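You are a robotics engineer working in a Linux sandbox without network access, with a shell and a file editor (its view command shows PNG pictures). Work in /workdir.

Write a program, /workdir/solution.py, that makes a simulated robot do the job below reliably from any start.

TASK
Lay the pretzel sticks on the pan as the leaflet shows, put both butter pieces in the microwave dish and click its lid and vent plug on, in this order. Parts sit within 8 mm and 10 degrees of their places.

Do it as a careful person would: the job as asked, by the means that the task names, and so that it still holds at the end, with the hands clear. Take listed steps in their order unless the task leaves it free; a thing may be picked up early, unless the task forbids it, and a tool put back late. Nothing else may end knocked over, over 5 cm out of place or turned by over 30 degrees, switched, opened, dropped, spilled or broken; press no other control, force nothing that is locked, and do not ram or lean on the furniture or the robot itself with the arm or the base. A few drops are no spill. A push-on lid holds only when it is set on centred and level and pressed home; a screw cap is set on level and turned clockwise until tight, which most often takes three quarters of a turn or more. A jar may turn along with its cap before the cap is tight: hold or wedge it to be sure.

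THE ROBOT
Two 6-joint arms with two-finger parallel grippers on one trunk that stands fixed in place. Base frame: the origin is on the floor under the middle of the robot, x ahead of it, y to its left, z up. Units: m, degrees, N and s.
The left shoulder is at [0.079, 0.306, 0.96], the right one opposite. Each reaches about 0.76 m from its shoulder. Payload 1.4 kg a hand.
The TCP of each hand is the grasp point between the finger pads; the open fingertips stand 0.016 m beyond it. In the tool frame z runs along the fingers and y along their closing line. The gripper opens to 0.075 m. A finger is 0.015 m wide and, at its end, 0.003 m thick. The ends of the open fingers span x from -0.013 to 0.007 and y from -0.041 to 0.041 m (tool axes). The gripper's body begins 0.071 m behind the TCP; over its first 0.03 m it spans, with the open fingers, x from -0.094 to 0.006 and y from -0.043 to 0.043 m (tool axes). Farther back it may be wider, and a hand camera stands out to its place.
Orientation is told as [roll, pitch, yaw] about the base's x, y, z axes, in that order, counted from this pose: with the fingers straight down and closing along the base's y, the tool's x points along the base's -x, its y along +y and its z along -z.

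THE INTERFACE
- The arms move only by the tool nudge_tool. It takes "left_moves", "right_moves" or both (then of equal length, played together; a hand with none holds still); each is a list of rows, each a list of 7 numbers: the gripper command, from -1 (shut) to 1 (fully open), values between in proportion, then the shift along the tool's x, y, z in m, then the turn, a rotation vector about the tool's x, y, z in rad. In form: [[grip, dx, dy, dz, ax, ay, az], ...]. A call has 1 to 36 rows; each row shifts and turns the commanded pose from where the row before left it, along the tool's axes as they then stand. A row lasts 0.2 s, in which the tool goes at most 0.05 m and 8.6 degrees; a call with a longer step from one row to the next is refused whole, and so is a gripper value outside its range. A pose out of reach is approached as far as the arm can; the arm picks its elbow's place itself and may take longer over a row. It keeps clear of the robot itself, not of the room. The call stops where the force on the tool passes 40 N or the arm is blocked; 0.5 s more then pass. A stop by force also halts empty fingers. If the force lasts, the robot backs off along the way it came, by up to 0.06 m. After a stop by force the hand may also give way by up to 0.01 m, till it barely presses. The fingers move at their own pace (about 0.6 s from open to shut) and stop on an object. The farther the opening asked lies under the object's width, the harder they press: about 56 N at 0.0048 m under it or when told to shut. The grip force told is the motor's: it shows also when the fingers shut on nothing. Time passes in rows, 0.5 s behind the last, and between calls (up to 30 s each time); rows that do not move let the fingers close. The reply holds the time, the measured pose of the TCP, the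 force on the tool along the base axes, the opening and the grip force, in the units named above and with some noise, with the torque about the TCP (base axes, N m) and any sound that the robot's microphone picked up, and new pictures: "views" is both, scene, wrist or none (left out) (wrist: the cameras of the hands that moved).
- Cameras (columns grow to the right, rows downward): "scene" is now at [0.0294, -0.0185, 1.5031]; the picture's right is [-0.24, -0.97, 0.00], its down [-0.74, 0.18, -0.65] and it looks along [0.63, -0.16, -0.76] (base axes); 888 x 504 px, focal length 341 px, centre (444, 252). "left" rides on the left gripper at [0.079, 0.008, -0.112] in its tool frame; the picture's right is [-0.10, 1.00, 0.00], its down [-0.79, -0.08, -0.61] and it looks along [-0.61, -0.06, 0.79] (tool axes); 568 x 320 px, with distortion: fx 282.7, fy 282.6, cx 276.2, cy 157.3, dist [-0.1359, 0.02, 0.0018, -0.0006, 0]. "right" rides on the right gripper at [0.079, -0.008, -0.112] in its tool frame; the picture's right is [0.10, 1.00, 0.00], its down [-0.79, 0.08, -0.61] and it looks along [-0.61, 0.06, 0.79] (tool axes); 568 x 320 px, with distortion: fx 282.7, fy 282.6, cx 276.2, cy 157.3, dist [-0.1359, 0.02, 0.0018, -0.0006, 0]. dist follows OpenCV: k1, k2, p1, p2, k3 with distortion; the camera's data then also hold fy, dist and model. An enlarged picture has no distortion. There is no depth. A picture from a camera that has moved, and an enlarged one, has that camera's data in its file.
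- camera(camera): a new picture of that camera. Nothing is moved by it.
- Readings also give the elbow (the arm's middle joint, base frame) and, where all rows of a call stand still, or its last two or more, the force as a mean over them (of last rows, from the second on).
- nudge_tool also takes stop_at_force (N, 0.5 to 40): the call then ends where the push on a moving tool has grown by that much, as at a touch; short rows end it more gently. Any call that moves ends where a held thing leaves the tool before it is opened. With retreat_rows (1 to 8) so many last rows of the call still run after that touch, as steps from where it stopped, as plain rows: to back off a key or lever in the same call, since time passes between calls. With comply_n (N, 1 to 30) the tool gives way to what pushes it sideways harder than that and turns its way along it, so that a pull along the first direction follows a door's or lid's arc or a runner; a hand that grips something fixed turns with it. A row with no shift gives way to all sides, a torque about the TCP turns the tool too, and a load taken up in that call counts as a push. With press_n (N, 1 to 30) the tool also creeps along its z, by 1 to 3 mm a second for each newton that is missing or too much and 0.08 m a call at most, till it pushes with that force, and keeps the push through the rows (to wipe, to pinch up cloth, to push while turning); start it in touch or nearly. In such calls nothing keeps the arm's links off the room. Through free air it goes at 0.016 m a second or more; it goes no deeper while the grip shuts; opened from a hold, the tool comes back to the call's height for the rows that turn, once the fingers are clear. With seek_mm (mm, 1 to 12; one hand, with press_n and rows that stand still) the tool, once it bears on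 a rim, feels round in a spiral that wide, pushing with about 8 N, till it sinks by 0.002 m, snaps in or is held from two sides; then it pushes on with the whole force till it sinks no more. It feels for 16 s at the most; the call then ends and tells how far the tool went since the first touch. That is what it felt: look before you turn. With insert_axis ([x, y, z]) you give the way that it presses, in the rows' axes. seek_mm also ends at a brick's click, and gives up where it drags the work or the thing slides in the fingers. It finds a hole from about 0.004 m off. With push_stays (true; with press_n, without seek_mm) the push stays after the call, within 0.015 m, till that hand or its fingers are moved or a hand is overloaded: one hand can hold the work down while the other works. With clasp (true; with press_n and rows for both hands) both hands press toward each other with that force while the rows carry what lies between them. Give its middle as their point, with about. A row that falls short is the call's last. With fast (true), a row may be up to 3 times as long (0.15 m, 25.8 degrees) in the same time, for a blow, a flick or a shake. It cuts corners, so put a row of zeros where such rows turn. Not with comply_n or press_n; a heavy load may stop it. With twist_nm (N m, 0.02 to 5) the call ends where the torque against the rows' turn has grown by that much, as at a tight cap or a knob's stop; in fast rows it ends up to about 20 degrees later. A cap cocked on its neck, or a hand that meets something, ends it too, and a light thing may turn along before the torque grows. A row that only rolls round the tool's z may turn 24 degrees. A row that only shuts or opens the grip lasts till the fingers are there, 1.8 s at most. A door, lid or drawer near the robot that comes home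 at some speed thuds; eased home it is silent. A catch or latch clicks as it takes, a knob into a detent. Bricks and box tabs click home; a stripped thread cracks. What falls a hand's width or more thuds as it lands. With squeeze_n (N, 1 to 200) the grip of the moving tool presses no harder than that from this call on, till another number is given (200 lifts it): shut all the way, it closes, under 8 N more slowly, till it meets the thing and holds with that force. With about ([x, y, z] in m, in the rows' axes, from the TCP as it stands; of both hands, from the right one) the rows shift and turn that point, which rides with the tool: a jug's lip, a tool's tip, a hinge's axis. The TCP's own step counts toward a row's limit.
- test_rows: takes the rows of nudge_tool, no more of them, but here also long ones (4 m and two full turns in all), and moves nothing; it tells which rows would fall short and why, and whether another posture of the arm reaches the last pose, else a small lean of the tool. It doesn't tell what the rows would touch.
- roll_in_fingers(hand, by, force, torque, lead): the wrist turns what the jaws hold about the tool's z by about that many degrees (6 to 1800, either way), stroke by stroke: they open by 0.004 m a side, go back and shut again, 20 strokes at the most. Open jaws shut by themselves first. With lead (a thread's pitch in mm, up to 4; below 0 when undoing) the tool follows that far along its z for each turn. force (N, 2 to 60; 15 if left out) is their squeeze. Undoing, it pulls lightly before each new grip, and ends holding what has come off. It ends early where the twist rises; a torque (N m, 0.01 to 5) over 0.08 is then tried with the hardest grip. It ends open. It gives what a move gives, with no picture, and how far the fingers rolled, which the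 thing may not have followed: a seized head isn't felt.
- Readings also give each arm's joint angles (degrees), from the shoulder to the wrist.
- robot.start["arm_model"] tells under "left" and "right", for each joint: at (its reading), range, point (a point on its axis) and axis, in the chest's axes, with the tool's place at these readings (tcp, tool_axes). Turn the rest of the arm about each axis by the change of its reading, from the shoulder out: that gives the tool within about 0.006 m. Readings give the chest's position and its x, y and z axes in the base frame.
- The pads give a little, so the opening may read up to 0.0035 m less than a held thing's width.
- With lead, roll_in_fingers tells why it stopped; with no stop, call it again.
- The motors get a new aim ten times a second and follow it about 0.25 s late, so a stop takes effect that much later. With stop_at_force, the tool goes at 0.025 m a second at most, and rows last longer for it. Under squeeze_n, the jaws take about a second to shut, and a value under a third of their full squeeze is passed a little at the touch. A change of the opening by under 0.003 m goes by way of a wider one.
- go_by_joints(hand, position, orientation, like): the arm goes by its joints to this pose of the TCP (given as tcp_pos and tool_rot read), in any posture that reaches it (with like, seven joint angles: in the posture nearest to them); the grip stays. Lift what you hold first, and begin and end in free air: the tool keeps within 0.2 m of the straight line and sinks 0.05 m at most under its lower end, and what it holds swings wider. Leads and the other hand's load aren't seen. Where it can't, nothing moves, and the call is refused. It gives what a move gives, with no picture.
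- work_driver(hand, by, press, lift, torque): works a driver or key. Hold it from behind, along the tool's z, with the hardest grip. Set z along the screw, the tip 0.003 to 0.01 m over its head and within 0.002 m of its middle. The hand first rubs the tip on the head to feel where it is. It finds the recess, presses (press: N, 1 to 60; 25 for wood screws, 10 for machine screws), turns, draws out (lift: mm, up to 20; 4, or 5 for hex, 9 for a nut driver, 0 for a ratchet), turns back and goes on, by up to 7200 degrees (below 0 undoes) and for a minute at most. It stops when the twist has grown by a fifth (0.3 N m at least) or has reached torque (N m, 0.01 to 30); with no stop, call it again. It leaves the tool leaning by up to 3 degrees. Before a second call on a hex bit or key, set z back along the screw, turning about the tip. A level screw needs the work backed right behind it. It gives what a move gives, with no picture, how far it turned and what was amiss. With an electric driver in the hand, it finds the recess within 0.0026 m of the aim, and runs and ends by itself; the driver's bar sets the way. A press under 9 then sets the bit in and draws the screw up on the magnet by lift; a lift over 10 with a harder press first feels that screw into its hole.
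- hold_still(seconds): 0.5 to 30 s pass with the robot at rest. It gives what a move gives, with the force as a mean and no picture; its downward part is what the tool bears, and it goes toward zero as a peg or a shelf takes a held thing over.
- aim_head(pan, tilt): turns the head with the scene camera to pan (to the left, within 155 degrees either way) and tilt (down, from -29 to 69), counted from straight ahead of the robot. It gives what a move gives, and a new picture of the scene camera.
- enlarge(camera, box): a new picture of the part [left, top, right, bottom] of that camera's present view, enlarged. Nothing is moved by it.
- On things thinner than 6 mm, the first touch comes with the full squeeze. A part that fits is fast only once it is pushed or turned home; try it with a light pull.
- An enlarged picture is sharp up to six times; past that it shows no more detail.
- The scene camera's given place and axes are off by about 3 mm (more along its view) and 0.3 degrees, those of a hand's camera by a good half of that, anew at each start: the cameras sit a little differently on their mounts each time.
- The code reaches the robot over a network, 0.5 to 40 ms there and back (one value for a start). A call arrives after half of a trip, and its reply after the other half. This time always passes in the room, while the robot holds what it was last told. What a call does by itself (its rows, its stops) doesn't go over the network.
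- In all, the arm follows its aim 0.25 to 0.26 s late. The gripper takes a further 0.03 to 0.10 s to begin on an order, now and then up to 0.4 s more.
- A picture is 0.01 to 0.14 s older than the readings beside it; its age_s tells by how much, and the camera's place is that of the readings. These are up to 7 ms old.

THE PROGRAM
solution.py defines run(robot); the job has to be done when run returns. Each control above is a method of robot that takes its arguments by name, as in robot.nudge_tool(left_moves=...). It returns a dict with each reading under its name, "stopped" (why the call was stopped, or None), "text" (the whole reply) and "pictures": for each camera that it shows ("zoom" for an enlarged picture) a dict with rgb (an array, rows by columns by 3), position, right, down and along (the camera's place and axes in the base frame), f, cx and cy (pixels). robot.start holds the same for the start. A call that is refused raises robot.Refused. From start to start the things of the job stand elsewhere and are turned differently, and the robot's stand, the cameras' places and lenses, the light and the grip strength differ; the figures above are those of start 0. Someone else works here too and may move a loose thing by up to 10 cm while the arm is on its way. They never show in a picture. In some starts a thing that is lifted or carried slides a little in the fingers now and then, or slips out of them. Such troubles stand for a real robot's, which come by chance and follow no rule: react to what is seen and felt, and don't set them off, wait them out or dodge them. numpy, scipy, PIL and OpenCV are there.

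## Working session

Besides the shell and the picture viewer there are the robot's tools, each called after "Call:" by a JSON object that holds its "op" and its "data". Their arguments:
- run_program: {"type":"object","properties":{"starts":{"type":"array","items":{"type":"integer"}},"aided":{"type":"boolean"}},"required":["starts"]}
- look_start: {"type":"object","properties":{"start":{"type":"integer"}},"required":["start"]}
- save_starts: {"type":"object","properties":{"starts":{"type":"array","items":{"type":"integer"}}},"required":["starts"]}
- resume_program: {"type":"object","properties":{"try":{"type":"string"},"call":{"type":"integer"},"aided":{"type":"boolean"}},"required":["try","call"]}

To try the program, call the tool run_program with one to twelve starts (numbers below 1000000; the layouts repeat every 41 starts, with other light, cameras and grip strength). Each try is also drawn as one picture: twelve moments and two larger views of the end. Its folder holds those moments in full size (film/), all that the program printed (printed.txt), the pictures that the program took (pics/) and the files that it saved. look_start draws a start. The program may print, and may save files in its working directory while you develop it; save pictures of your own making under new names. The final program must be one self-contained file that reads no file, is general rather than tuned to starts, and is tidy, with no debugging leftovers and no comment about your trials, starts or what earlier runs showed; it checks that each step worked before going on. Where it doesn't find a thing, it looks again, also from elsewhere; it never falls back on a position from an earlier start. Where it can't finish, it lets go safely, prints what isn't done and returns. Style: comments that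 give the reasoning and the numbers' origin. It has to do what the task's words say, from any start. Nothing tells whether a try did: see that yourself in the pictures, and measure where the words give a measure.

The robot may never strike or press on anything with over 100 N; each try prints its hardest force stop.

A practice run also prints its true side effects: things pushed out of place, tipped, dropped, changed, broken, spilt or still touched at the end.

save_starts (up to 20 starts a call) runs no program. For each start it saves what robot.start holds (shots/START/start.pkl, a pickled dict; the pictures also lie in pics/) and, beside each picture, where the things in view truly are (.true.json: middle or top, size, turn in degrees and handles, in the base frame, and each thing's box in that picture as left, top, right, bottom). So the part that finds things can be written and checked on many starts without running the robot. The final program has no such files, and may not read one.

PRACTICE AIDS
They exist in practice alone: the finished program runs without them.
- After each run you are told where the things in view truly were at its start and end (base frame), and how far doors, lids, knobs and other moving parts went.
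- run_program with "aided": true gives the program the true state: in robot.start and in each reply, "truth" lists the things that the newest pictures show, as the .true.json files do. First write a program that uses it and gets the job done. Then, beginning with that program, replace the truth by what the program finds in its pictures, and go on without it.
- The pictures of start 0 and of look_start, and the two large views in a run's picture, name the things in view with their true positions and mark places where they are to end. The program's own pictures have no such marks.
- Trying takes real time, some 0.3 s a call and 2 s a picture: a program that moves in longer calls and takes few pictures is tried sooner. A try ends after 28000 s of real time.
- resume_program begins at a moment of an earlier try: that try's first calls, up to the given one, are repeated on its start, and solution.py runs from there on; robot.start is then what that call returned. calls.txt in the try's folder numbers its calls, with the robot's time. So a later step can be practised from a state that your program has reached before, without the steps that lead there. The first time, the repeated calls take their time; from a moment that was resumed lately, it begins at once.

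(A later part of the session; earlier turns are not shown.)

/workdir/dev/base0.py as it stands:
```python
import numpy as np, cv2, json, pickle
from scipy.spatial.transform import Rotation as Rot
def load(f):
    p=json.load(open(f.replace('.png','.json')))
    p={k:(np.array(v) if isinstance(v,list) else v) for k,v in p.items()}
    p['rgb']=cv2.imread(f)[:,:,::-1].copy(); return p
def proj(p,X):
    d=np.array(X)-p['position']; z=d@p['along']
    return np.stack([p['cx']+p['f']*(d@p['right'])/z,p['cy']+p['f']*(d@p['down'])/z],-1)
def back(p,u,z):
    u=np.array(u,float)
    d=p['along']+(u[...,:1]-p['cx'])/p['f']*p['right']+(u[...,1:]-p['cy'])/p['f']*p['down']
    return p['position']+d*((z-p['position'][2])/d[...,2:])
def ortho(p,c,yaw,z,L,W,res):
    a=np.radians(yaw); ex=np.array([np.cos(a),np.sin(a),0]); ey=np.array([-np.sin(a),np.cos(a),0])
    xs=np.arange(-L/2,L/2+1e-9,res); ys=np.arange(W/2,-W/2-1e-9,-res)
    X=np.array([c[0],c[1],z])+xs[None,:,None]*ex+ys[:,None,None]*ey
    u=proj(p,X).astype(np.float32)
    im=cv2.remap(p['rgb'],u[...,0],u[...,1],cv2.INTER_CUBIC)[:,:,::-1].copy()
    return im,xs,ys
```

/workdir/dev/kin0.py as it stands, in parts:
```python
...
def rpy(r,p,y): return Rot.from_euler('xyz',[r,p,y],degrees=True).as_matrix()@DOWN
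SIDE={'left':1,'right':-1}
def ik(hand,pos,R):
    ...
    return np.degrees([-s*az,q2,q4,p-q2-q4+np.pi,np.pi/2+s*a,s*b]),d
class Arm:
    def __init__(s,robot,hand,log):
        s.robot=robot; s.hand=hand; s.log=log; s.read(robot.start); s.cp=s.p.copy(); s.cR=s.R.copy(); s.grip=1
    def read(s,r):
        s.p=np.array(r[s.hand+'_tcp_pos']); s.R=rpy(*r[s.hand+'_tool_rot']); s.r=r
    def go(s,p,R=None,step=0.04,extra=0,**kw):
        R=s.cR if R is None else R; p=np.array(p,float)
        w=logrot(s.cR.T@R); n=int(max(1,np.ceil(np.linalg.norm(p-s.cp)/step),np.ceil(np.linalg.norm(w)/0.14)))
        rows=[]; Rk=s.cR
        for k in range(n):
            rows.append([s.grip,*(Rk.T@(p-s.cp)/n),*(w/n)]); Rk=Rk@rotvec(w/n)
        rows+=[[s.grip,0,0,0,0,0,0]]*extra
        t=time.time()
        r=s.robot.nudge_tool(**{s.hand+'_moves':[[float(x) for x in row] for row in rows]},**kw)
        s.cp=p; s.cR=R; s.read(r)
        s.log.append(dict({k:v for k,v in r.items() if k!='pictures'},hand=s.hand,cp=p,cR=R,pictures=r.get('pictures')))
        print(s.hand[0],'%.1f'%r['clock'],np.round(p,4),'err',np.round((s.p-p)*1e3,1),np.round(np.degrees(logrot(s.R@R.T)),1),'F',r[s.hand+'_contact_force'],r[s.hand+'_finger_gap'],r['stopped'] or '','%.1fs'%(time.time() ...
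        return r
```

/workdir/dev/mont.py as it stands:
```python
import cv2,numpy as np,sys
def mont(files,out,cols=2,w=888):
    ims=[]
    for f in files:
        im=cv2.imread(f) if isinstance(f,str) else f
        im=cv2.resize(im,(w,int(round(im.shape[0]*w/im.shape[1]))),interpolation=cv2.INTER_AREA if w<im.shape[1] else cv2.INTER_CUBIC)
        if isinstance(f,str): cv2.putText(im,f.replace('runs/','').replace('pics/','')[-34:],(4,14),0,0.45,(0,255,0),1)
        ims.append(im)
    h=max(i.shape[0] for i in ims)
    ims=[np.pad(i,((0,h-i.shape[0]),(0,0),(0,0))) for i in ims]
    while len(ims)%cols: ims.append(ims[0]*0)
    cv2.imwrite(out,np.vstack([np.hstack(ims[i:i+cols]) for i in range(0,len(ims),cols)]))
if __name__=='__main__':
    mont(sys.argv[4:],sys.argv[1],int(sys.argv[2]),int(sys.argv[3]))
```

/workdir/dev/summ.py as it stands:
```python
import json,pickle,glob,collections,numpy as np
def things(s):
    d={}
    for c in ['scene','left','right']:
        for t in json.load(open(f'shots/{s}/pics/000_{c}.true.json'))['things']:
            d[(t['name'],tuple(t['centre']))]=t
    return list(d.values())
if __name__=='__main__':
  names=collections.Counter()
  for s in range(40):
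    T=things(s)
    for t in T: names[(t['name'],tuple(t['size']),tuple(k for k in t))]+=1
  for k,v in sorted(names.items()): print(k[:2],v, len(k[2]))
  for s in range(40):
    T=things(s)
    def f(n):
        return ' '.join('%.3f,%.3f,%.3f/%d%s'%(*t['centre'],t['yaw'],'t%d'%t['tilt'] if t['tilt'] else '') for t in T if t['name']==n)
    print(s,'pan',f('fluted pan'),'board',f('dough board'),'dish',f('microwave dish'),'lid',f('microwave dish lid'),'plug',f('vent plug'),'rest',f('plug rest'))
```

```bash
cd /workdir; D=$(ls -d runs/*|tail -1); ls $D; head -70 $D/printed.txt
```

```text
calls.txt
film
film.png
log.pkl
pics
printed.txt
solution.py
r 2.0 [ 0.2 -0.5  1. ] err [-0.6  2.4 -0.2] [-0.1  0.1 -0.2] F [-2.2, 3.3, -2.6] 0.075  3.2s
l 4.5 [0.359 0.058 0.95 ] err [-2.4 -1.5  0.8] [-0.3  0.  -0.4] F [-3.0, 2.8, -2.4] 0.075  3.2s
l 6.0 [0.4055 0.0481 0.8142] err [-0.  -1.   2.8] [-0.8 -0.3  0.5] F [2.5, -2.6, -0.5] 0.075  2.5s
l 7.2 [0.3819 0.0157 0.8364] err [ 0.5  0.9 -5.3] [0.7 0.5 0.6] F [2.4, -1.2, -1.1] 0.075  3.2s
l 9.7 [ 0.3654 -0.0895  0.8991] err [-0.   0.8  4. ] [-0.3 -0.2 -0.2] F [-3.6, 5.9, -1.5] 0.075  3.6s
l 11.4 [0.464  0.003  0.8698] err [-0.1 -1.4 -5.6] [0.1 0.7 0.3] F [-3.2, 1.9, -1.2] 0.075  2.4s
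l 12.9 [ 0.3441 -0.0363  0.8583] err [ 0.9  1.1 -2.2] [0.7 0.5 0.5] F [1.5, -2.8, 0.3] 0.075  3.6s
l 14.3 [0.3582 0.0219 0.8897] err [-0.9  1.1 -4.3] [0.3 0.7 0.4] F [0.5, -0.1, -0.5] 0.075  2.5s
l 16.0 [ 0.367  -0.0141  0.9067] err [-0.1  3.7 -8.5] [1.6 0.8 0.8] F [0.2, 1.3, -1.3] 0.075  3.2s
l 18.2 [ 0.4553 -0.0575  0.8765] err [ 0.5 -0.5  3.9] [ 0.1 -0.6 -0.2] F [-7.0, 6.0, -1.7] 0.075  3.0s
l 21.1 [0.4465 0.0351 0.8864] err [-4.1 -7.9  5.6] [ 0.1 -0.6 -0.5] F [-6.3, 2.4, -0.9] 0.075  5.3s
l 22.0 [ 0.4289 -0.1063  0.8495] err [ 12.3 125.6  39.9] [ 13.4   7.  -21.5] F [8.0, -4.3, 1.6] 0.075 stopped in row 2 (left hand): the arm was blocked; the commanded pose is now the measured one 2.0s
l 23.4 [ 0.3528 -0.0154  0.8473] err [ 51.4 143.1  67.3] [ 13.3   7.9 -21.9] F [2.6, -2.9, 0.8] 0.075  2.4s
l 25.0 [ 0.4685 -0.0934  0.83  ] err [ -5.1 143.3  55.4] [ 17.4   9.2 -30.2] F [3.1, -2.3, 1.9] 0.075 stopped in row 6 (left hand): the force on the tool passed its limit at 40 N (the readings are from after the stop); the commanded pose is now the measured one 3.5s
l 26.3 [0.4152 0.0259 0.8957] err [72.7 72.6 43.2] [13.1  0.7 -8.9] F [-23.8, 11.8, -7.9] 0.075  2.8s
l 27.9 [ 0.3533 -0.1014  0.8337] err [ 32.3 110.6  20.5] [ 14.2   4.9 -10.7] F [2.6, -3.5, 0.9] 0.075  2.2s
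l 30.1 [ 0.4287 -0.0419  0.8048] err [ 34.9 102.3  34.2] [14.8  4.3 -8.7] F [0.8, 0.1, 0.5] 0.075 stopped in row 8 (left hand): the arm was blocked; the commanded pose is now the measured one 3.6s
l 31.2 [0.4048 0.015  0.8353] err [46.8 92.7 44.4] [14.3  4.4 -9.1] F [3.9, -3.0, -0.2] 0.075  2.6s
l 34.6 [ 0.3634 -0.0635  0.8265] err [ 41.  101.4  32.1] [12.5  2.1 -8.6] F [-4.8, 6.9, -1.1] 0.075  3.4s
l 35.9 [ 0.4203 -0.0033  0.867 ] err [42.7 87.9 32. ] [15.6  4.9 -8.6] F [-3.2, 2.5, -1.4] 0.075  2.5s
l 38.5 [0.3652 0.0556 0.9002] err [57.1 81.6 53.8] [15.   4.3 -8.7] F [0.8, -1.3, -0.9] 0.075  4.1s
l 40.0 [ 0.3886 -0.0412  0.7963] err [ 42.6 105.   34.5] [13.   2.1 -7.9] F [-7.7, 5.4, -0.8] 0.075  2.5s
l 41.5 [ 0.4363 -0.0534  0.8233] err [34.7 97.1 22.7] [14.6  4.6 -8.4] F [5.4, -4.7, -1.3] 0.075  2.6s
l 42.9 [0.3862 0.0102 0.7977] err [ 45.8 108.2  44.7] [15.2  4.1 -9. ] F [5.4, -4.0, 0.0] 0.075  2.6s
l 44.2 [ 0.3556 -0.0975  0.8727] err [ 44.1 100.   16.8] [12.3  0.  -9.7] F [-8.2, 8.7, -3.8] 0.075  2.4s
l 45.8 [0.3488 0.0506 0.8696] err [ 58.9 102.9  50.1] [14.3  3.7 -9.6] F [2.7, -2.0, -0.4] 0.075  2.4s
l 46.9 [0.33 0.1  0.85] err [ 69.5 111.2  66.4] [14.8  3.4 -9.6] F [3.3, -2.1, 1.2] 0.075  1.0s
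l 47.6 [0.33 0.1  0.85] err [ 69.4 111.   66.3] [14.8  3.3 -9.7] F [3.7, -1.8, 0.4] 0.075  1.3s
l 48.4 [0.33 0.1  0.85] err [ 69.4 111.   66.3] [14.8  3.3 -9.7] F [4.0, -2.2, 0.2] 0.075  0.8s
l 49.1 [0.331 0.1   0.85 ] err [ 68.2 110.6  66. ] [14.8  3.3 -9.7] F [2.5, -1.0, -0.2] 0.075  0.7s
l 49.9 [0.332 0.1   0.85 ] err [ 67.1 111.3  65.8] [14.8  3.4 -9.7] F [-3.6, 1.7, -1.1] 0.075  0.7s
l 50.6 [0.333 0.1   0.85 ] err [ 66.3 110.5  66.2] [14.8  3.3 -9.8] F [-2.4, 1.1, -0.2] 0.075  0.8s
l 51.3 [0.334 0.1   0.85 ] err [ 67.4 109.7  68.4] [14.7  2.9 -9.8] F [-2.3, 0.3, -1.8] 0.075  0.6s
l 52.0 [0.335 0.1   0.85 ] err [ 66.9 109.8  68.6] [14.6  2.8 -9.7] F [-3.2, 1.4, -0.9] 0.075  0.7s
l 52.8 [0.334 0.1   0.85 ] err [ 67.7 109.2  68.7] [14.6  2.8 -9.8] F [-1.6, 0.2, 0.1] 0.075  1.3s
l 53.5 [0.333 0.1   0.85 ] err [ 68.8 109.2  68.7] [14.6  2.8 -9.8] F [-0.3, 0.8, -0.5] 0.075  0.8s
l 54.2 [0.332 0.1   0.85 ] err [ 69.7 109.1  68.5] [14.6  2.8 -9.8] F [1.2, -0.9, 0.1] 0.075  0.9s
l 55.0 [0.331 0.1   0.85 ] err [ 70.3 109.6  68.2] [14.7  2.9 -9.8] F [2.2, 0.5, 0.7] 0.075  0.9s
l 55.7 [0.33 0.1  0.85] err [ 71.1 109.2  68.3] [14.7  2.9 -9.9] F [3.2, -1.1, 0.8] 0.075  0.7s
l 56.5 [0.329 0.1   0.85 ] err [ 69.8 110.5  66.5] [14.7  3.4 -9.7] F [-1.9, 0.5, -1.1] 0.075  0.8s
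l 57.2 [0.329 0.101 0.85 ] err [ 69.8 109.5  66.7] [14.7  3.4 -9.8] F [1.3, -0.6, 0.1] 0.075  0.7s
l 57.9 [0.329 0.102 0.85 ] err [ 69.9 108.7  66.8] [14.7  3.4 -9.7] F [2.3, -1.2, 0.3] 0.075  1.4s
l 58.7 [0.329 0.103 0.85 ] err [ 70.  108.4  66.8] [14.7  3.4 -9.7] F [2.4, -1.9, 0.2] 0.075  0.7s
l 59.4 [0.329 0.104 0.85 ] err [ 70.5 109.1  66.6] [14.7  3.4 -9.7] F [2.0, -1.4, 0.4] 0.075  0.6s
l 60.1 [0.329 0.105 0.85 ] err [ 70.3 108.5  66.9] [14.7  3.4 -9.7] F [3.5, -2.4, 0.5] 0.075  0.7s
l 60.9 [0.329 0.106 0.85 ] err [ 70.5 108.9  67.1] [14.7  3.5 -9.7] F [1.4, -0.7, -0.3] 0.075  0.6s
l 61.6 [0.329 0.105 0.85 ] err [ 70.3 109.4  67. ] [14.7  3.5 -9.8] F [1.7, -0.9, 0.7] 0.075  0.8s
l 62.4 [0.329 0.104 0.85 ] err [ 70.  109.9  67.1] [14.7  3.5 -9.8] F [2.8, -0.4, 0.5] 0.075  0.9s
l 63.1 [0.329 0.103 0.85 ] err [ 69.8 110.2  67. ] [14.7  3.5 -9.9] F [1.7, -1.3, -0.1] 0.075  1.5s
l 63.8 [0.329 0.102 0.85 ] err [ 69.8 111.   66.9] [14.7  3.5 -9.9] F [0.6, 0.9, -0.3] 0.075  1.0s
l 64.5 [0.329 0.101 0.85 ] err [ 69.7 111.3  67.2] [14.7  3.4 -9.9] F [1.5, 0.1, 0.7] 0.075  0.9s
l 65.3 [0.329 0.1   0.85 ] err [ 69.6 111.7  67.2] [14.7  3.4 -9.9] F [1.3, 1.4, -0.3] 0.075  0.9s
l 66.0 [0.329 0.099 0.85 ] err [ 69.5 112.5  67.1] [14.7  3.4 -9.9] F [0.2, 0.5, -1.1] 0.075  0.9s
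l 66.8 [0.329 0.098 0.85 ] err [ 69.  111.6  67.2] [14.7  3.3 -9.9] F [1.8, -0.7, -1.0] 0.075  0.9s
l 67.5 [0.329 0.098 0.851] err [ 69.  111.6  66.1] [14.7  3.4 -9.9] F [-0.5, 0.5, -0.3] 0.075  0.9s
l 68.2 [0.329 0.098 0.852] err [ 68.2 111.6  65.3] [ 14.7   3.5 -10. ] F [-2.2, 0.9, -1.9] 0.075  1.5s
l 68.9 [0.329 0.098 0.853] err [ 68.3 111.5  65.6] [ 14.7   3.5 -10. ] F [-1.4, 1.3, -2.0] 0.075  0.9s
l 69.7 [0.329 0.098 0.854] err [ 67.4 111.6  64.9] [ 14.8   3.7 -10. ] F [-0.3, 0.8, -1.6] 0.075  0.9s
l 70.4 [0.329 0.098 0.855] err [ 67.4 111.6  64. ] [ 14.8   3.8 -10.1] F [-1.1, 0.1, -1.0] 0.075  0.9s
l 71.2 [0.329 0.098 0.856] err [ 67.3 111.4  63.9] [ 14.8   3.8 -10.1] F [0.3, 1.5, -0.8] 0.075  0.9s
l 71.9 [0.329 0.098 0.855] err [ 67.3 111.3  64.9] [ 14.8   3.8 -10.1] F [-1.2, 1.0, -1.7] 0.075  0.9s
l 72.6 [0.329 0.098 0.854] err [ 67.5 111.2  65.9] [ 14.8   3.7 -10.1] F [0.3, 0.2, 0.2] 0.075  0.9s
l 73.3 [0.329 0.098 0.853] err [ 68.2 111.   66.6] [ 14.8   3.6 -10.1] F [0.6, 0.6, -0.2] 0.075  1.4s
l 74.1 [0.329 0.098 0.852] err [ 69.  110.8  67.3] [ 14.7   3.3 -10. ] F [4.0, -0.9, 0.7] 0.075  0.8s
l 74.8 [0.329 0.098 0.851] err [ 68.9 110.8  68.3] [ 14.7   3.4 -10. ] F [3.2, 0.0, 1.3] 0.075  0.9s
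l 75.5 [0.329 0.098 0.85 ] err [ 68.9 111.   67.7] [14.7  3.3 -9.9] F [2.7, -1.2, -0.1] 0.075  0.9s
l 76.3 [0.329 0.098 0.849] err [ 69.1 110.7  68.7] [14.6  3.3 -9.9] F [4.1, -0.8, 0.7] 0.075  0.9s
l 77.0 [0.329 0.098 0.848] err [ 68.9 111.1  68.8] [14.6  3.3 -9.9] F [2.6, -0.5, 0.9] 0.075  0.9s
l 79.0 [0.2 0.5 1. ] err [171.4 -97.1  50.9] [ 15.6  -1.3 -24.1] F [-3.6, -1.1, -2.7] 0.075  2.3s
r 81.6 [ 0.359 -0.142  0.95 ] err [-0.7  0.9 -1.6] [ 0.1 -0.1  0.2] F [-5.1, -3.6, -1.4] 0.075  2.9s
```

```bash
cd /workdir; D=runs/006_start4; grep -n stopped $D/printed.txt | cut -c1-220; ls $D/film; python3 dev/mont.py pics/a.png 3 590 $D/pics/011_left.png $D/pics/012_left.png $D/pics/014_left.png $D/pics/003_left.png $D/film/01*.png $D/film/02*.png; python3 - <<'E'
import pickle
L=pickle.load(open('/workdir/runs/006_start4/log.pkl','rb'))
for i in (11,13): print('\n'.join(l for l in L[i]['text'].split('\n') if not l.startswith('right')))
print(L[11].keys())
E
```

```text
12:l 22.0 [ 0.4289 -0.1063  0.8495] err [ 12.3 125.6  39.9] [ 13.4   7.  -21.5] F [8.0, -4.3, 1.6] 0.075 stopped in row 2 (left hand): the arm was blocked; the commanded pose is now the measured one 2.0s
14:l 25.0 [ 0.4685 -0.0934  0.83  ] err [ -5.1 143.3  55.4] [ 17.4   9.2 -30.2] F [3.1, -2.3, 1.9] 0.075 stopped in row 6 (left hand): the force on the tool passed its limit at 40 N (the readings are from after the stop)
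17:l 30.1 [ 0.4287 -0.0419  0.8048] err [ 34.9 102.3  34.2] [14.8  4.3 -8.7] F [0.8, 0.1, 0.5] 0.075 stopped in row 8 (left hand): the arm was blocked; the commanded pose is now the measured one 3.6s
74:r 94.1 [0.463  0.0173 0.888 ] err [-28.  -27.6 -10.3] [-0.6 -3.9 23.5] F [2.4, 1.0, 1.2] 0.075 stopped in row 13 (right hand): the arm was blocked; the commanded pose is now the measured one 4.1s
79:r 101.8 [ 0.4464 -0.1296  0.807 ] err [ 7.  -9.8  6.4] [-1.5 -8.  13.5] F [1.2, -0.1, 1.0] 0.075 stopped in row 6 (right hand): the arm was blocked; the commanded pose is now the measured one 2.0s
00_0s.png
01_11s.png
02_30s.png
03_42s.png
04_57s.png
05_67s.png
06_84s.png
07_97s.png
08_116s.png
09_133s.png
10_156s.png
11_166s.png
clock: 22.0
left_tcp_pos: [0.4412, 0.0193, 0.8894]
left_tool_rot: [-6.2, -8.1, -52.6]
left_contact_force: [8.0, -4.3, 1.6]
left_wrist_torque: [0.03, 0.04, -0.03]
left_finger_gap: 0.075
left_gripper_force: 0.1
left_joint angles: [35.0, 56.2, 0.0, 41.7, 76.3, 81.6, -17.6]
left_elbow: [0.2559, 0.163, 1.107]
left joints allow a turn about the tool's z of: [100.0, -140.0]
the left forearm leant on something, up to 19 N
chest position: [0.0, -0.0001, 0.9601]
chest axes: [[1.0, 0.0, 0.0], [0.0, 1.0, 0.0], [0.0, 0.0, 1.0]]
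head pan, tilt: [0.5, 65.2]
stops so far: 1
stopped in row 2 (left hand): the arm was blocked; the commanded pose is now the measured one
clock: 25.0
left_tcp_pos: [0.4634, 0.0499, 0.8854]
left_tool_rot: [6.6, -11.3, -23.8]
left_contact_force: [3.1, -2.3, 1.9]
left_wrist_torque: [0.02, 0.04, 0.01]
left_finger_gap: 0.075
left_gripper_force: 0.0
left_joint angles: [33.8, 50.3, 0.0, 53.4, 66.3, 98.4, 10.0]
left_elbow: [0.2451, 0.1757, 1.1291]
left joints allow a turn about the tool's z of: [130.0, -110.0]
the left forearm leant on something, up to 14 N
chest position: [0.0, -0.0001, 0.9601]
chest axes: [[1.0, 0.0, 0.0], [0.0, 1.0, 0.0], [0.0, 0.0, 1.0]]
head pan, tilt: [0.5, 65.2]
stops so far: 2, the hardest at 40 N
stopped in row 6 (left hand): the force on the tool passed its limit at 40 N (the readings are from after the stop); the commanded pose is now the measured one
dict_keys(['stopped', 'text', 'clock', 'left_tcp_pos', 'left_tool_rot', 'left_contact_force', 'left_wrist_torque', 'left_finger_gap', 'left_gripper_force', 'left_joint angles', 'left_elbow', 'right_tcp_pos', 'right_tool_rot', 'right_contact_force', 'right_wrist_torque', 'right_finger_gap', 'right_gripper_force', 'right_joint angles', 'right_elbow', "left joints allow a turn about the tool's z of", 'the left forearm leant on something, up to 19 N', 'chest position', 'chest axes', 'head pan, tilt', 'stops so far', 'stopped in row 2 (left hand)', 'truth', 'hand', 'cp', 'cR', 'pictures'])
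```

View /workdir/pics/a.png

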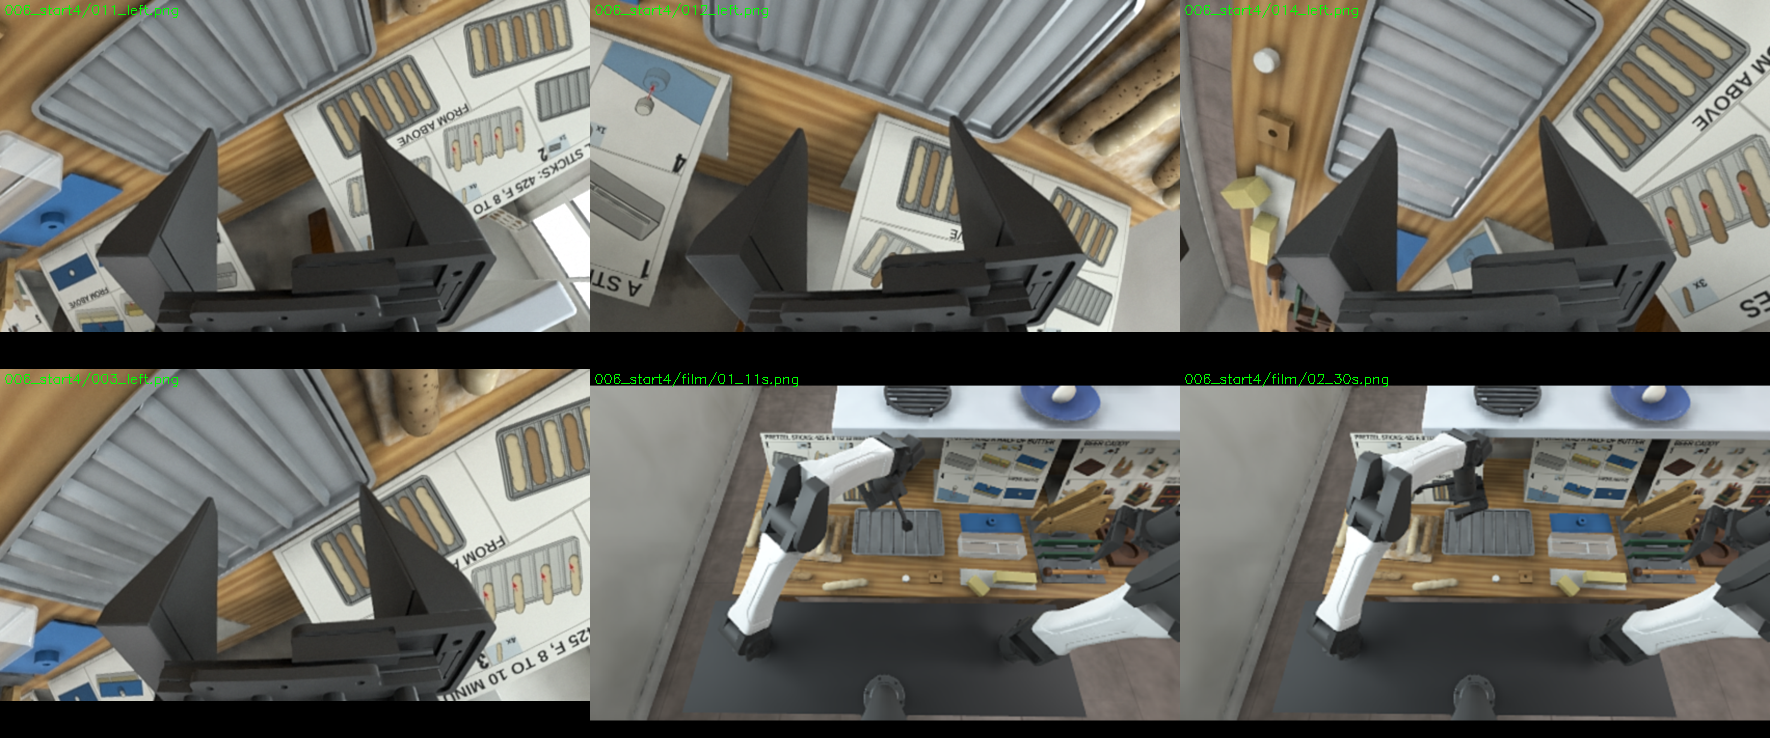

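```bash
cd /workdir; python3 - <<'E'
import sys; sys.path.insert(0,'dev')
from base0 import *
from summ import things
np.set_printoptions(precision=3,suppress=True,linewidth=200)
def tri(obs):
    A=np.zeros((3,3));b=np.zeros(3);L=[]
    for s,u in obs.items():
        p=load(f'shots/{s}/pics/000_scene.png'); r=np.array([t for t in things(s) if t['name']=='plug rest'][0]['centre'])*[1,1,0]
        d=back(p,u,0.7)-p['position']; d/=np.linalg.norm(d); M=np.eye(3)-np.outer(d,d); A+=M; b+=M@(p['position']-r); L.append((M,p['position']-r))
    X=np.linalg.solve(A,b); print(X,np.array([np.linalg.norm(M@(X-o)) for M,o in L]))
tri({0:(325,181),2:(393,67),3:(289,129),4:(365,65),6:(403,73),7:(298,150)})
tri({0:(261,192),2:(295,70),4:(257,71),6:(310,78),7:(209,174),3:(215,161)})
p=load('runs/005_start25/pics/012_zoom.png')
print(back(p,[[213,158],[440,167],[520,146],[718,152],[120,351],[880,351],[232,72],[718,182],[765,318]],.725)-[.277,-.16,0])
p=load('runs/006_start4/pics/000_scene.png')
L=pickle.load(open('/workdir/runs/006_start4/log.pkl','rb'))
from kin0 import *
for i,r in enumerate(L):
    h=r['hand']; P=np.array(r[h+'_tcp_pos']); R=rpy(*r[h+'_tool_rot'])
    W=P+R@[-.044,0,-.1663]
    if 'leant' in r['text'] or W[0]>.44: print(i,h,P,np.array(r[h+'_tool_rot']),W,[k for k in r if 'leant' in k], bool(r['stopped']))
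r=L[5]; print(ik('left',np.array(r['left_tcp_pos']),rpy(*r['left_tool_rot'])),r['left_joint angles'])
r=L[72]; print(ik('right',np.array(r['right_tcp_pos']),rpy(*r['right_tool_rot'])),r['right_joint angles'])
E
python3 dev/mont.py pics/a.png 2 888 shots/36/pics/000_scene.png shots/30/pics/000_scene.png shots/14/pics/000_scene.png shots/17/pics/000_scene.png
```

```text
[0.311 0.303 1.032] [0.002 0.01  0.008 0.006 0.002 0.013]
[0.073 0.365 1.183] [0.018 0.026 0.018 0.02  0.009 0.018]
[[ 0.29   0.578  0.725]
 [ 0.27   0.152  0.725]
 [ 0.318 -0.     0.725]
 [ 0.304 -0.373  0.725]
 [-0.059  0.627  0.725]
 [-0.058 -0.496  0.725]
 [ 0.513  0.594  0.725]
 [ 0.237 -0.352  0.725]
 [-0.009 -0.345  0.725]]
9 left [ 0.456 -0.058  0.88 ] [-11.6 -10.4  30.1] [ 0.451 -0.022  1.049] [] False
10 left [0.442 0.027 0.892] [ -5.6  -7.2 -55.2] [0.469 0.018 1.062] ['the left forearm leant on something, up to 6 N'] False
11 left [0.441 0.019 0.889] [ -6.2  -8.1 -52.6] [0.468 0.014 1.059] ['the left forearm leant on something, up to 19 N'] True
13 left [0.463 0.05  0.885] [  6.6 -11.3 -23.8] [0.466 0.028 1.056] ['the left forearm leant on something, up to 14 N'] True
14 left [0.488 0.099 0.939] [  6.3  -7.4 -46.8] [0.49  0.07  1.108] ['the left forearm leant on something, up to 7 N'] False
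16 left [0.464 0.06  0.839] [  1.1  -8.3 -73.2] [0.466 0.041 1.01 ] ['the left forearm leant on something, up to 12 N'] True
17 left [0.452 0.108 0.88 ] [  8.    0.6 -71.5] [0.444 0.057 1.044] [] False
19 left [0.463 0.085 0.899] [ 12.5 -20.5  18.6] [0.46  0.045 1.066] [] False
20 left [0.422 0.137 0.954] [  5.6   2.  -43.7] [0.447 0.091 1.118] [] False
21 left [0.431 0.064 0.831] [  6.7  10.4 -53.1] [ 0.46  -0.006  0.985] [] False
73 right [ 0.435 -0.01   0.878] [  9.4  -5.6 -13.8] [ 0.455 -0.043  1.045] ['the right forearm leant on something, up to 22 N'] True
78 right [ 0.453 -0.139  0.813] [  8.5 -15.1  14.6] [ 0.459 -0.163  0.984] ['the right forearm leant on something, up to 27 N'] True
(array([ 39.307,  47.91 ,  62.976,  57.673, 112.53 ,  72.469]), np.float64(0.4693811170674454)) [39.3, 47.9, 0.0, 62.9, 57.7, 112.5, 72.5]
(array([ 33.54 ,  22.512, 116.054,  29.981,  79.152, -39.693]), np.float64(0.3239820509948537)) [33.5, 22.5, 0.0, 116.0, 30.0, 79.1, -39.8]
```

View /workdir/pics/a.png

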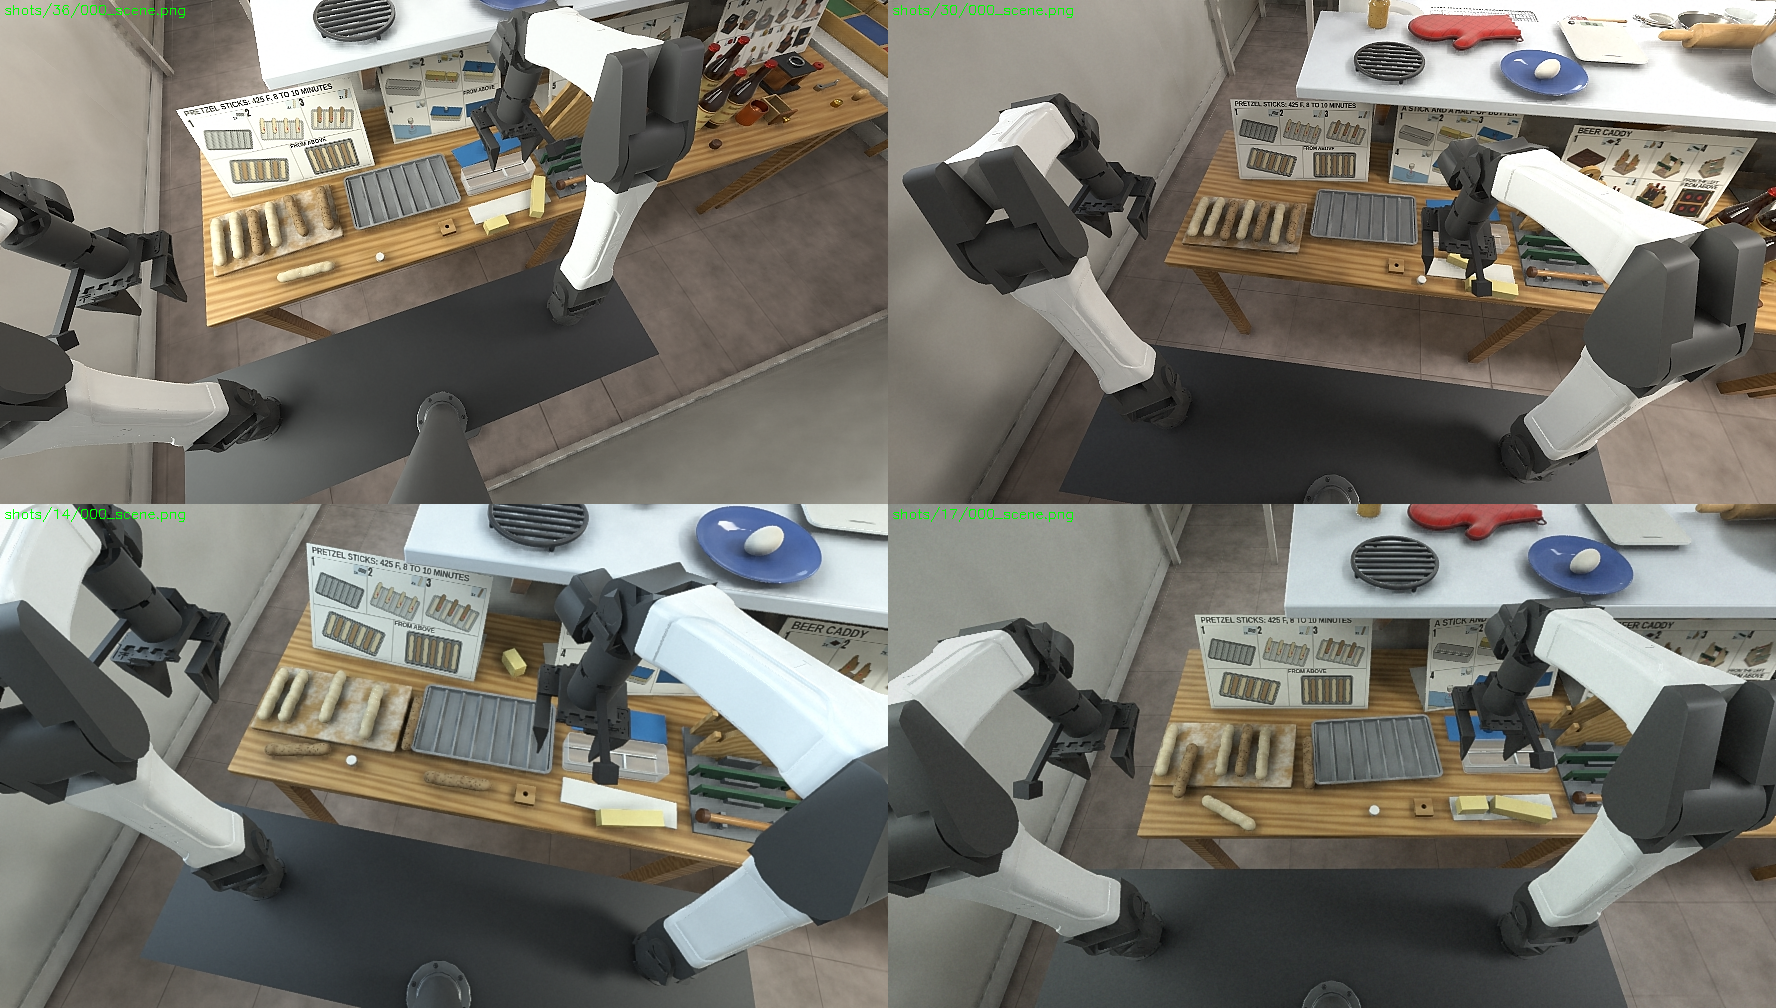

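```bash
cd /workdir; python3 - <<'E'
import sys; sys.path.insert(0,'dev')
from base0 import *
from summ import things
D=[(load(f'shots/{s}/pics/000_scene.png'),np.array([t for t in things(s) if t['name']=='plug rest'][0]['centre'])) for s in range(40)]
def med(z,c,L,W,res):
    ims=np.array([ortho(p,r[:2]+c,-90,z,L,W,res)[0] for p,r in D]); return np.median(ims,0).astype(np.uint8)
for z in np.arange(1.0,1.17,.02):
    m=med(z,[.3,.2],.4,.3,.002); g=m[:,:,1].astype(float); gy=np.diff(g[:,80:150].mean(1)); gx=np.diff(g[10:50].mean(0))
    print('%.2f'%z,'%.1f'%np.abs(cv2.Laplacian(g,cv2.CV_64F)).mean(),'x %.3f %.0f'%(.45-gy.argmin()*.002,gy.min()),'y %.3f %.0f'%(.4-gx.argmax()*.002,gx.max()))
a=med(.725,[.2,.05],1.5,.7,.001)
for y in np.arange(-.6,.8,.1): cv2.putText(a,'|%.1f'%y,(int((.8-y)*1000),690),0,.4,(0,255,0))
for x in np.arange(-.1,.55,.1): cv2.putText(a,'_%.1f'%x,(0,int((.55-x)*1000)),0,.4,(0,255,0))
cv2.imwrite('pics/a.png',a)
E
```

```text
1.00 8.6 x 0.352 -11 y 0.316 39
1.02 8.4 x 0.324 -10 y 0.310 55
1.04 8.1 x 0.262 -11 y 0.304 69
1.06 8.0 x 0.270 -12 y 0.298 57
1.08 7.6 x 0.244 -15 y 0.294 68
1.10 7.8 x 0.216 -12 y 0.288 51
1.12 7.9 x 0.190 -8 y 0.276 19
1.14 7.5 x 0.156 -8 y 0.260 24
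1.16 6.9 x 0.254 -7 y 0.248 26
```

View /workdir/pics/a.png

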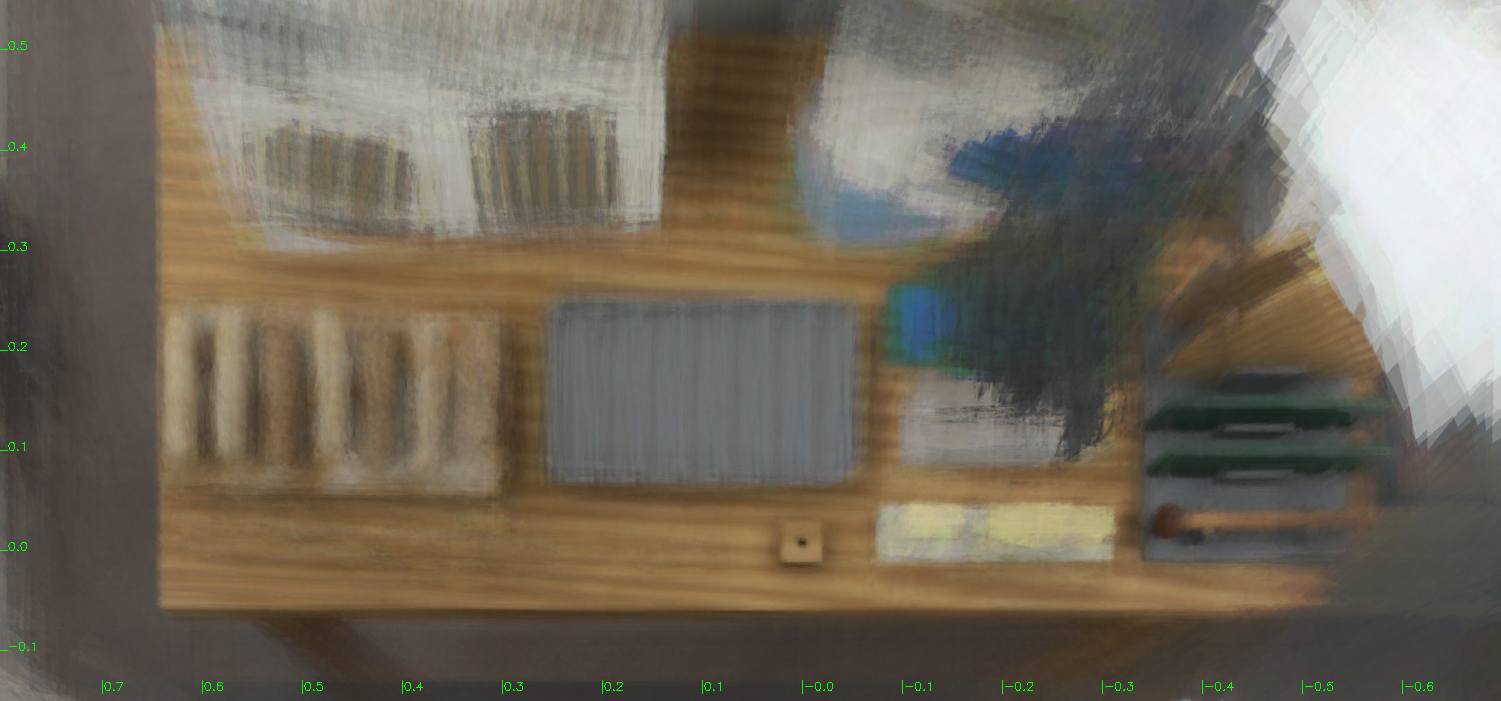

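```bash
cd /workdir; python3 - <<'E'
s=open('dev/kin0.py').read()
s=s.replace("s.cp=p; s.cR=R; s.read(r)\n","s.cp=p; s.cR=R; s.read(r)\n        if r['stopped']: s.cp=s.p.copy(); s.cR=s.R.copy()\n")
s=s.replace("        print(s.hand[0]","        say(s.hand[0]")
s=s.replace("class Arm:","def say(*a):\n    print(*a,file=open('log.txt','a'))\nclass Arm:")
open('dev/kin0.py','w').write(s)
E
cat > dev/e1.py <<'E'
def proj(p,X):
    d=np.array(X)-p['position']; z=d@p['along']
    return np.stack([p['cx']+p['f']*(d@p['right'])/z,p['cy']+p['f']*(d@p['down'])/z],-1)
def survey(robot,c,log):
    r=robot.aim_head(pan=0,tilt=58); p=r['pictures']['scene']; log.append(r)
    for y0,y1 in ((.2,.68),(-.08,.4),(-.38,.08),(-.38,.68)):
        u=proj(p,[[c[0]+x,c[1]+y,.73] for x in (-.07,.33) for y in (y0,y1)])
        log.append(robot.enlarge(camera='scene',box=[int(v) for v in (*u.min(0),*u.max(0))]))
def run(robot):
    log=[]; L=Arm(robot,'left',log); Rr=Arm(robot,'right',log)
    T={t['name']:t for t in robot.start['truth']}
    c=np.array(T['fluted pan']['centre'])
    rest=np.round((c[:2]-[.148,.105]-[.277,-.16])/.05)*.05+[.277,-.16]
    rng=np.random.default_rng(int(c[0]*1e4))
    Rr.go([.2,-.52,1.0],rpy(0,0,-30));L.go([.2,.52,1.0],rpy(0,0,30))
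    survey(robot,rest,log)
    for A in (L,Rr):
        s=SIDE[A.hand]
        A.go([.33,.15*s,.93],rpy(0,-10,0))
        k=0; n=0
        while k<20:
            n+=1
            p=c+rng.uniform([-.14,-.13,.06],[.03,.13,.22]); R=rpy(rng.uniform(-15,15),rng.uniform(-28,5),rng.uniform(-50,50)-s*20)
            q,d=ik(A.hand,p,R); W=p+R@[-.044,0,-.1663]
            if d>.505 or abs(q[5])>110 or q[3]>85 or W[0]>rest[0]+.15: continue
            v=R.T@(c-p)-[.079,0,-.112]
            if v@[-.45,0,.89]/np.linalg.norm(v)<.9: continue
            r=A.go(p,R,views='wrist',extra=1); k+=1
        A.go([.33,.15*s,.93],rpy(0,-10,0))
        A.go([.2,.52*s,1.0],rpy(0,0,30*s))
    pickle.dump(log,open('log.pkl','wb'))
E
cat dev/kin0.py dev/e1.py > solution.py; df -h . | tail -1
```

```text
/dev/vda        252G  1.6G   80G   2% /
```

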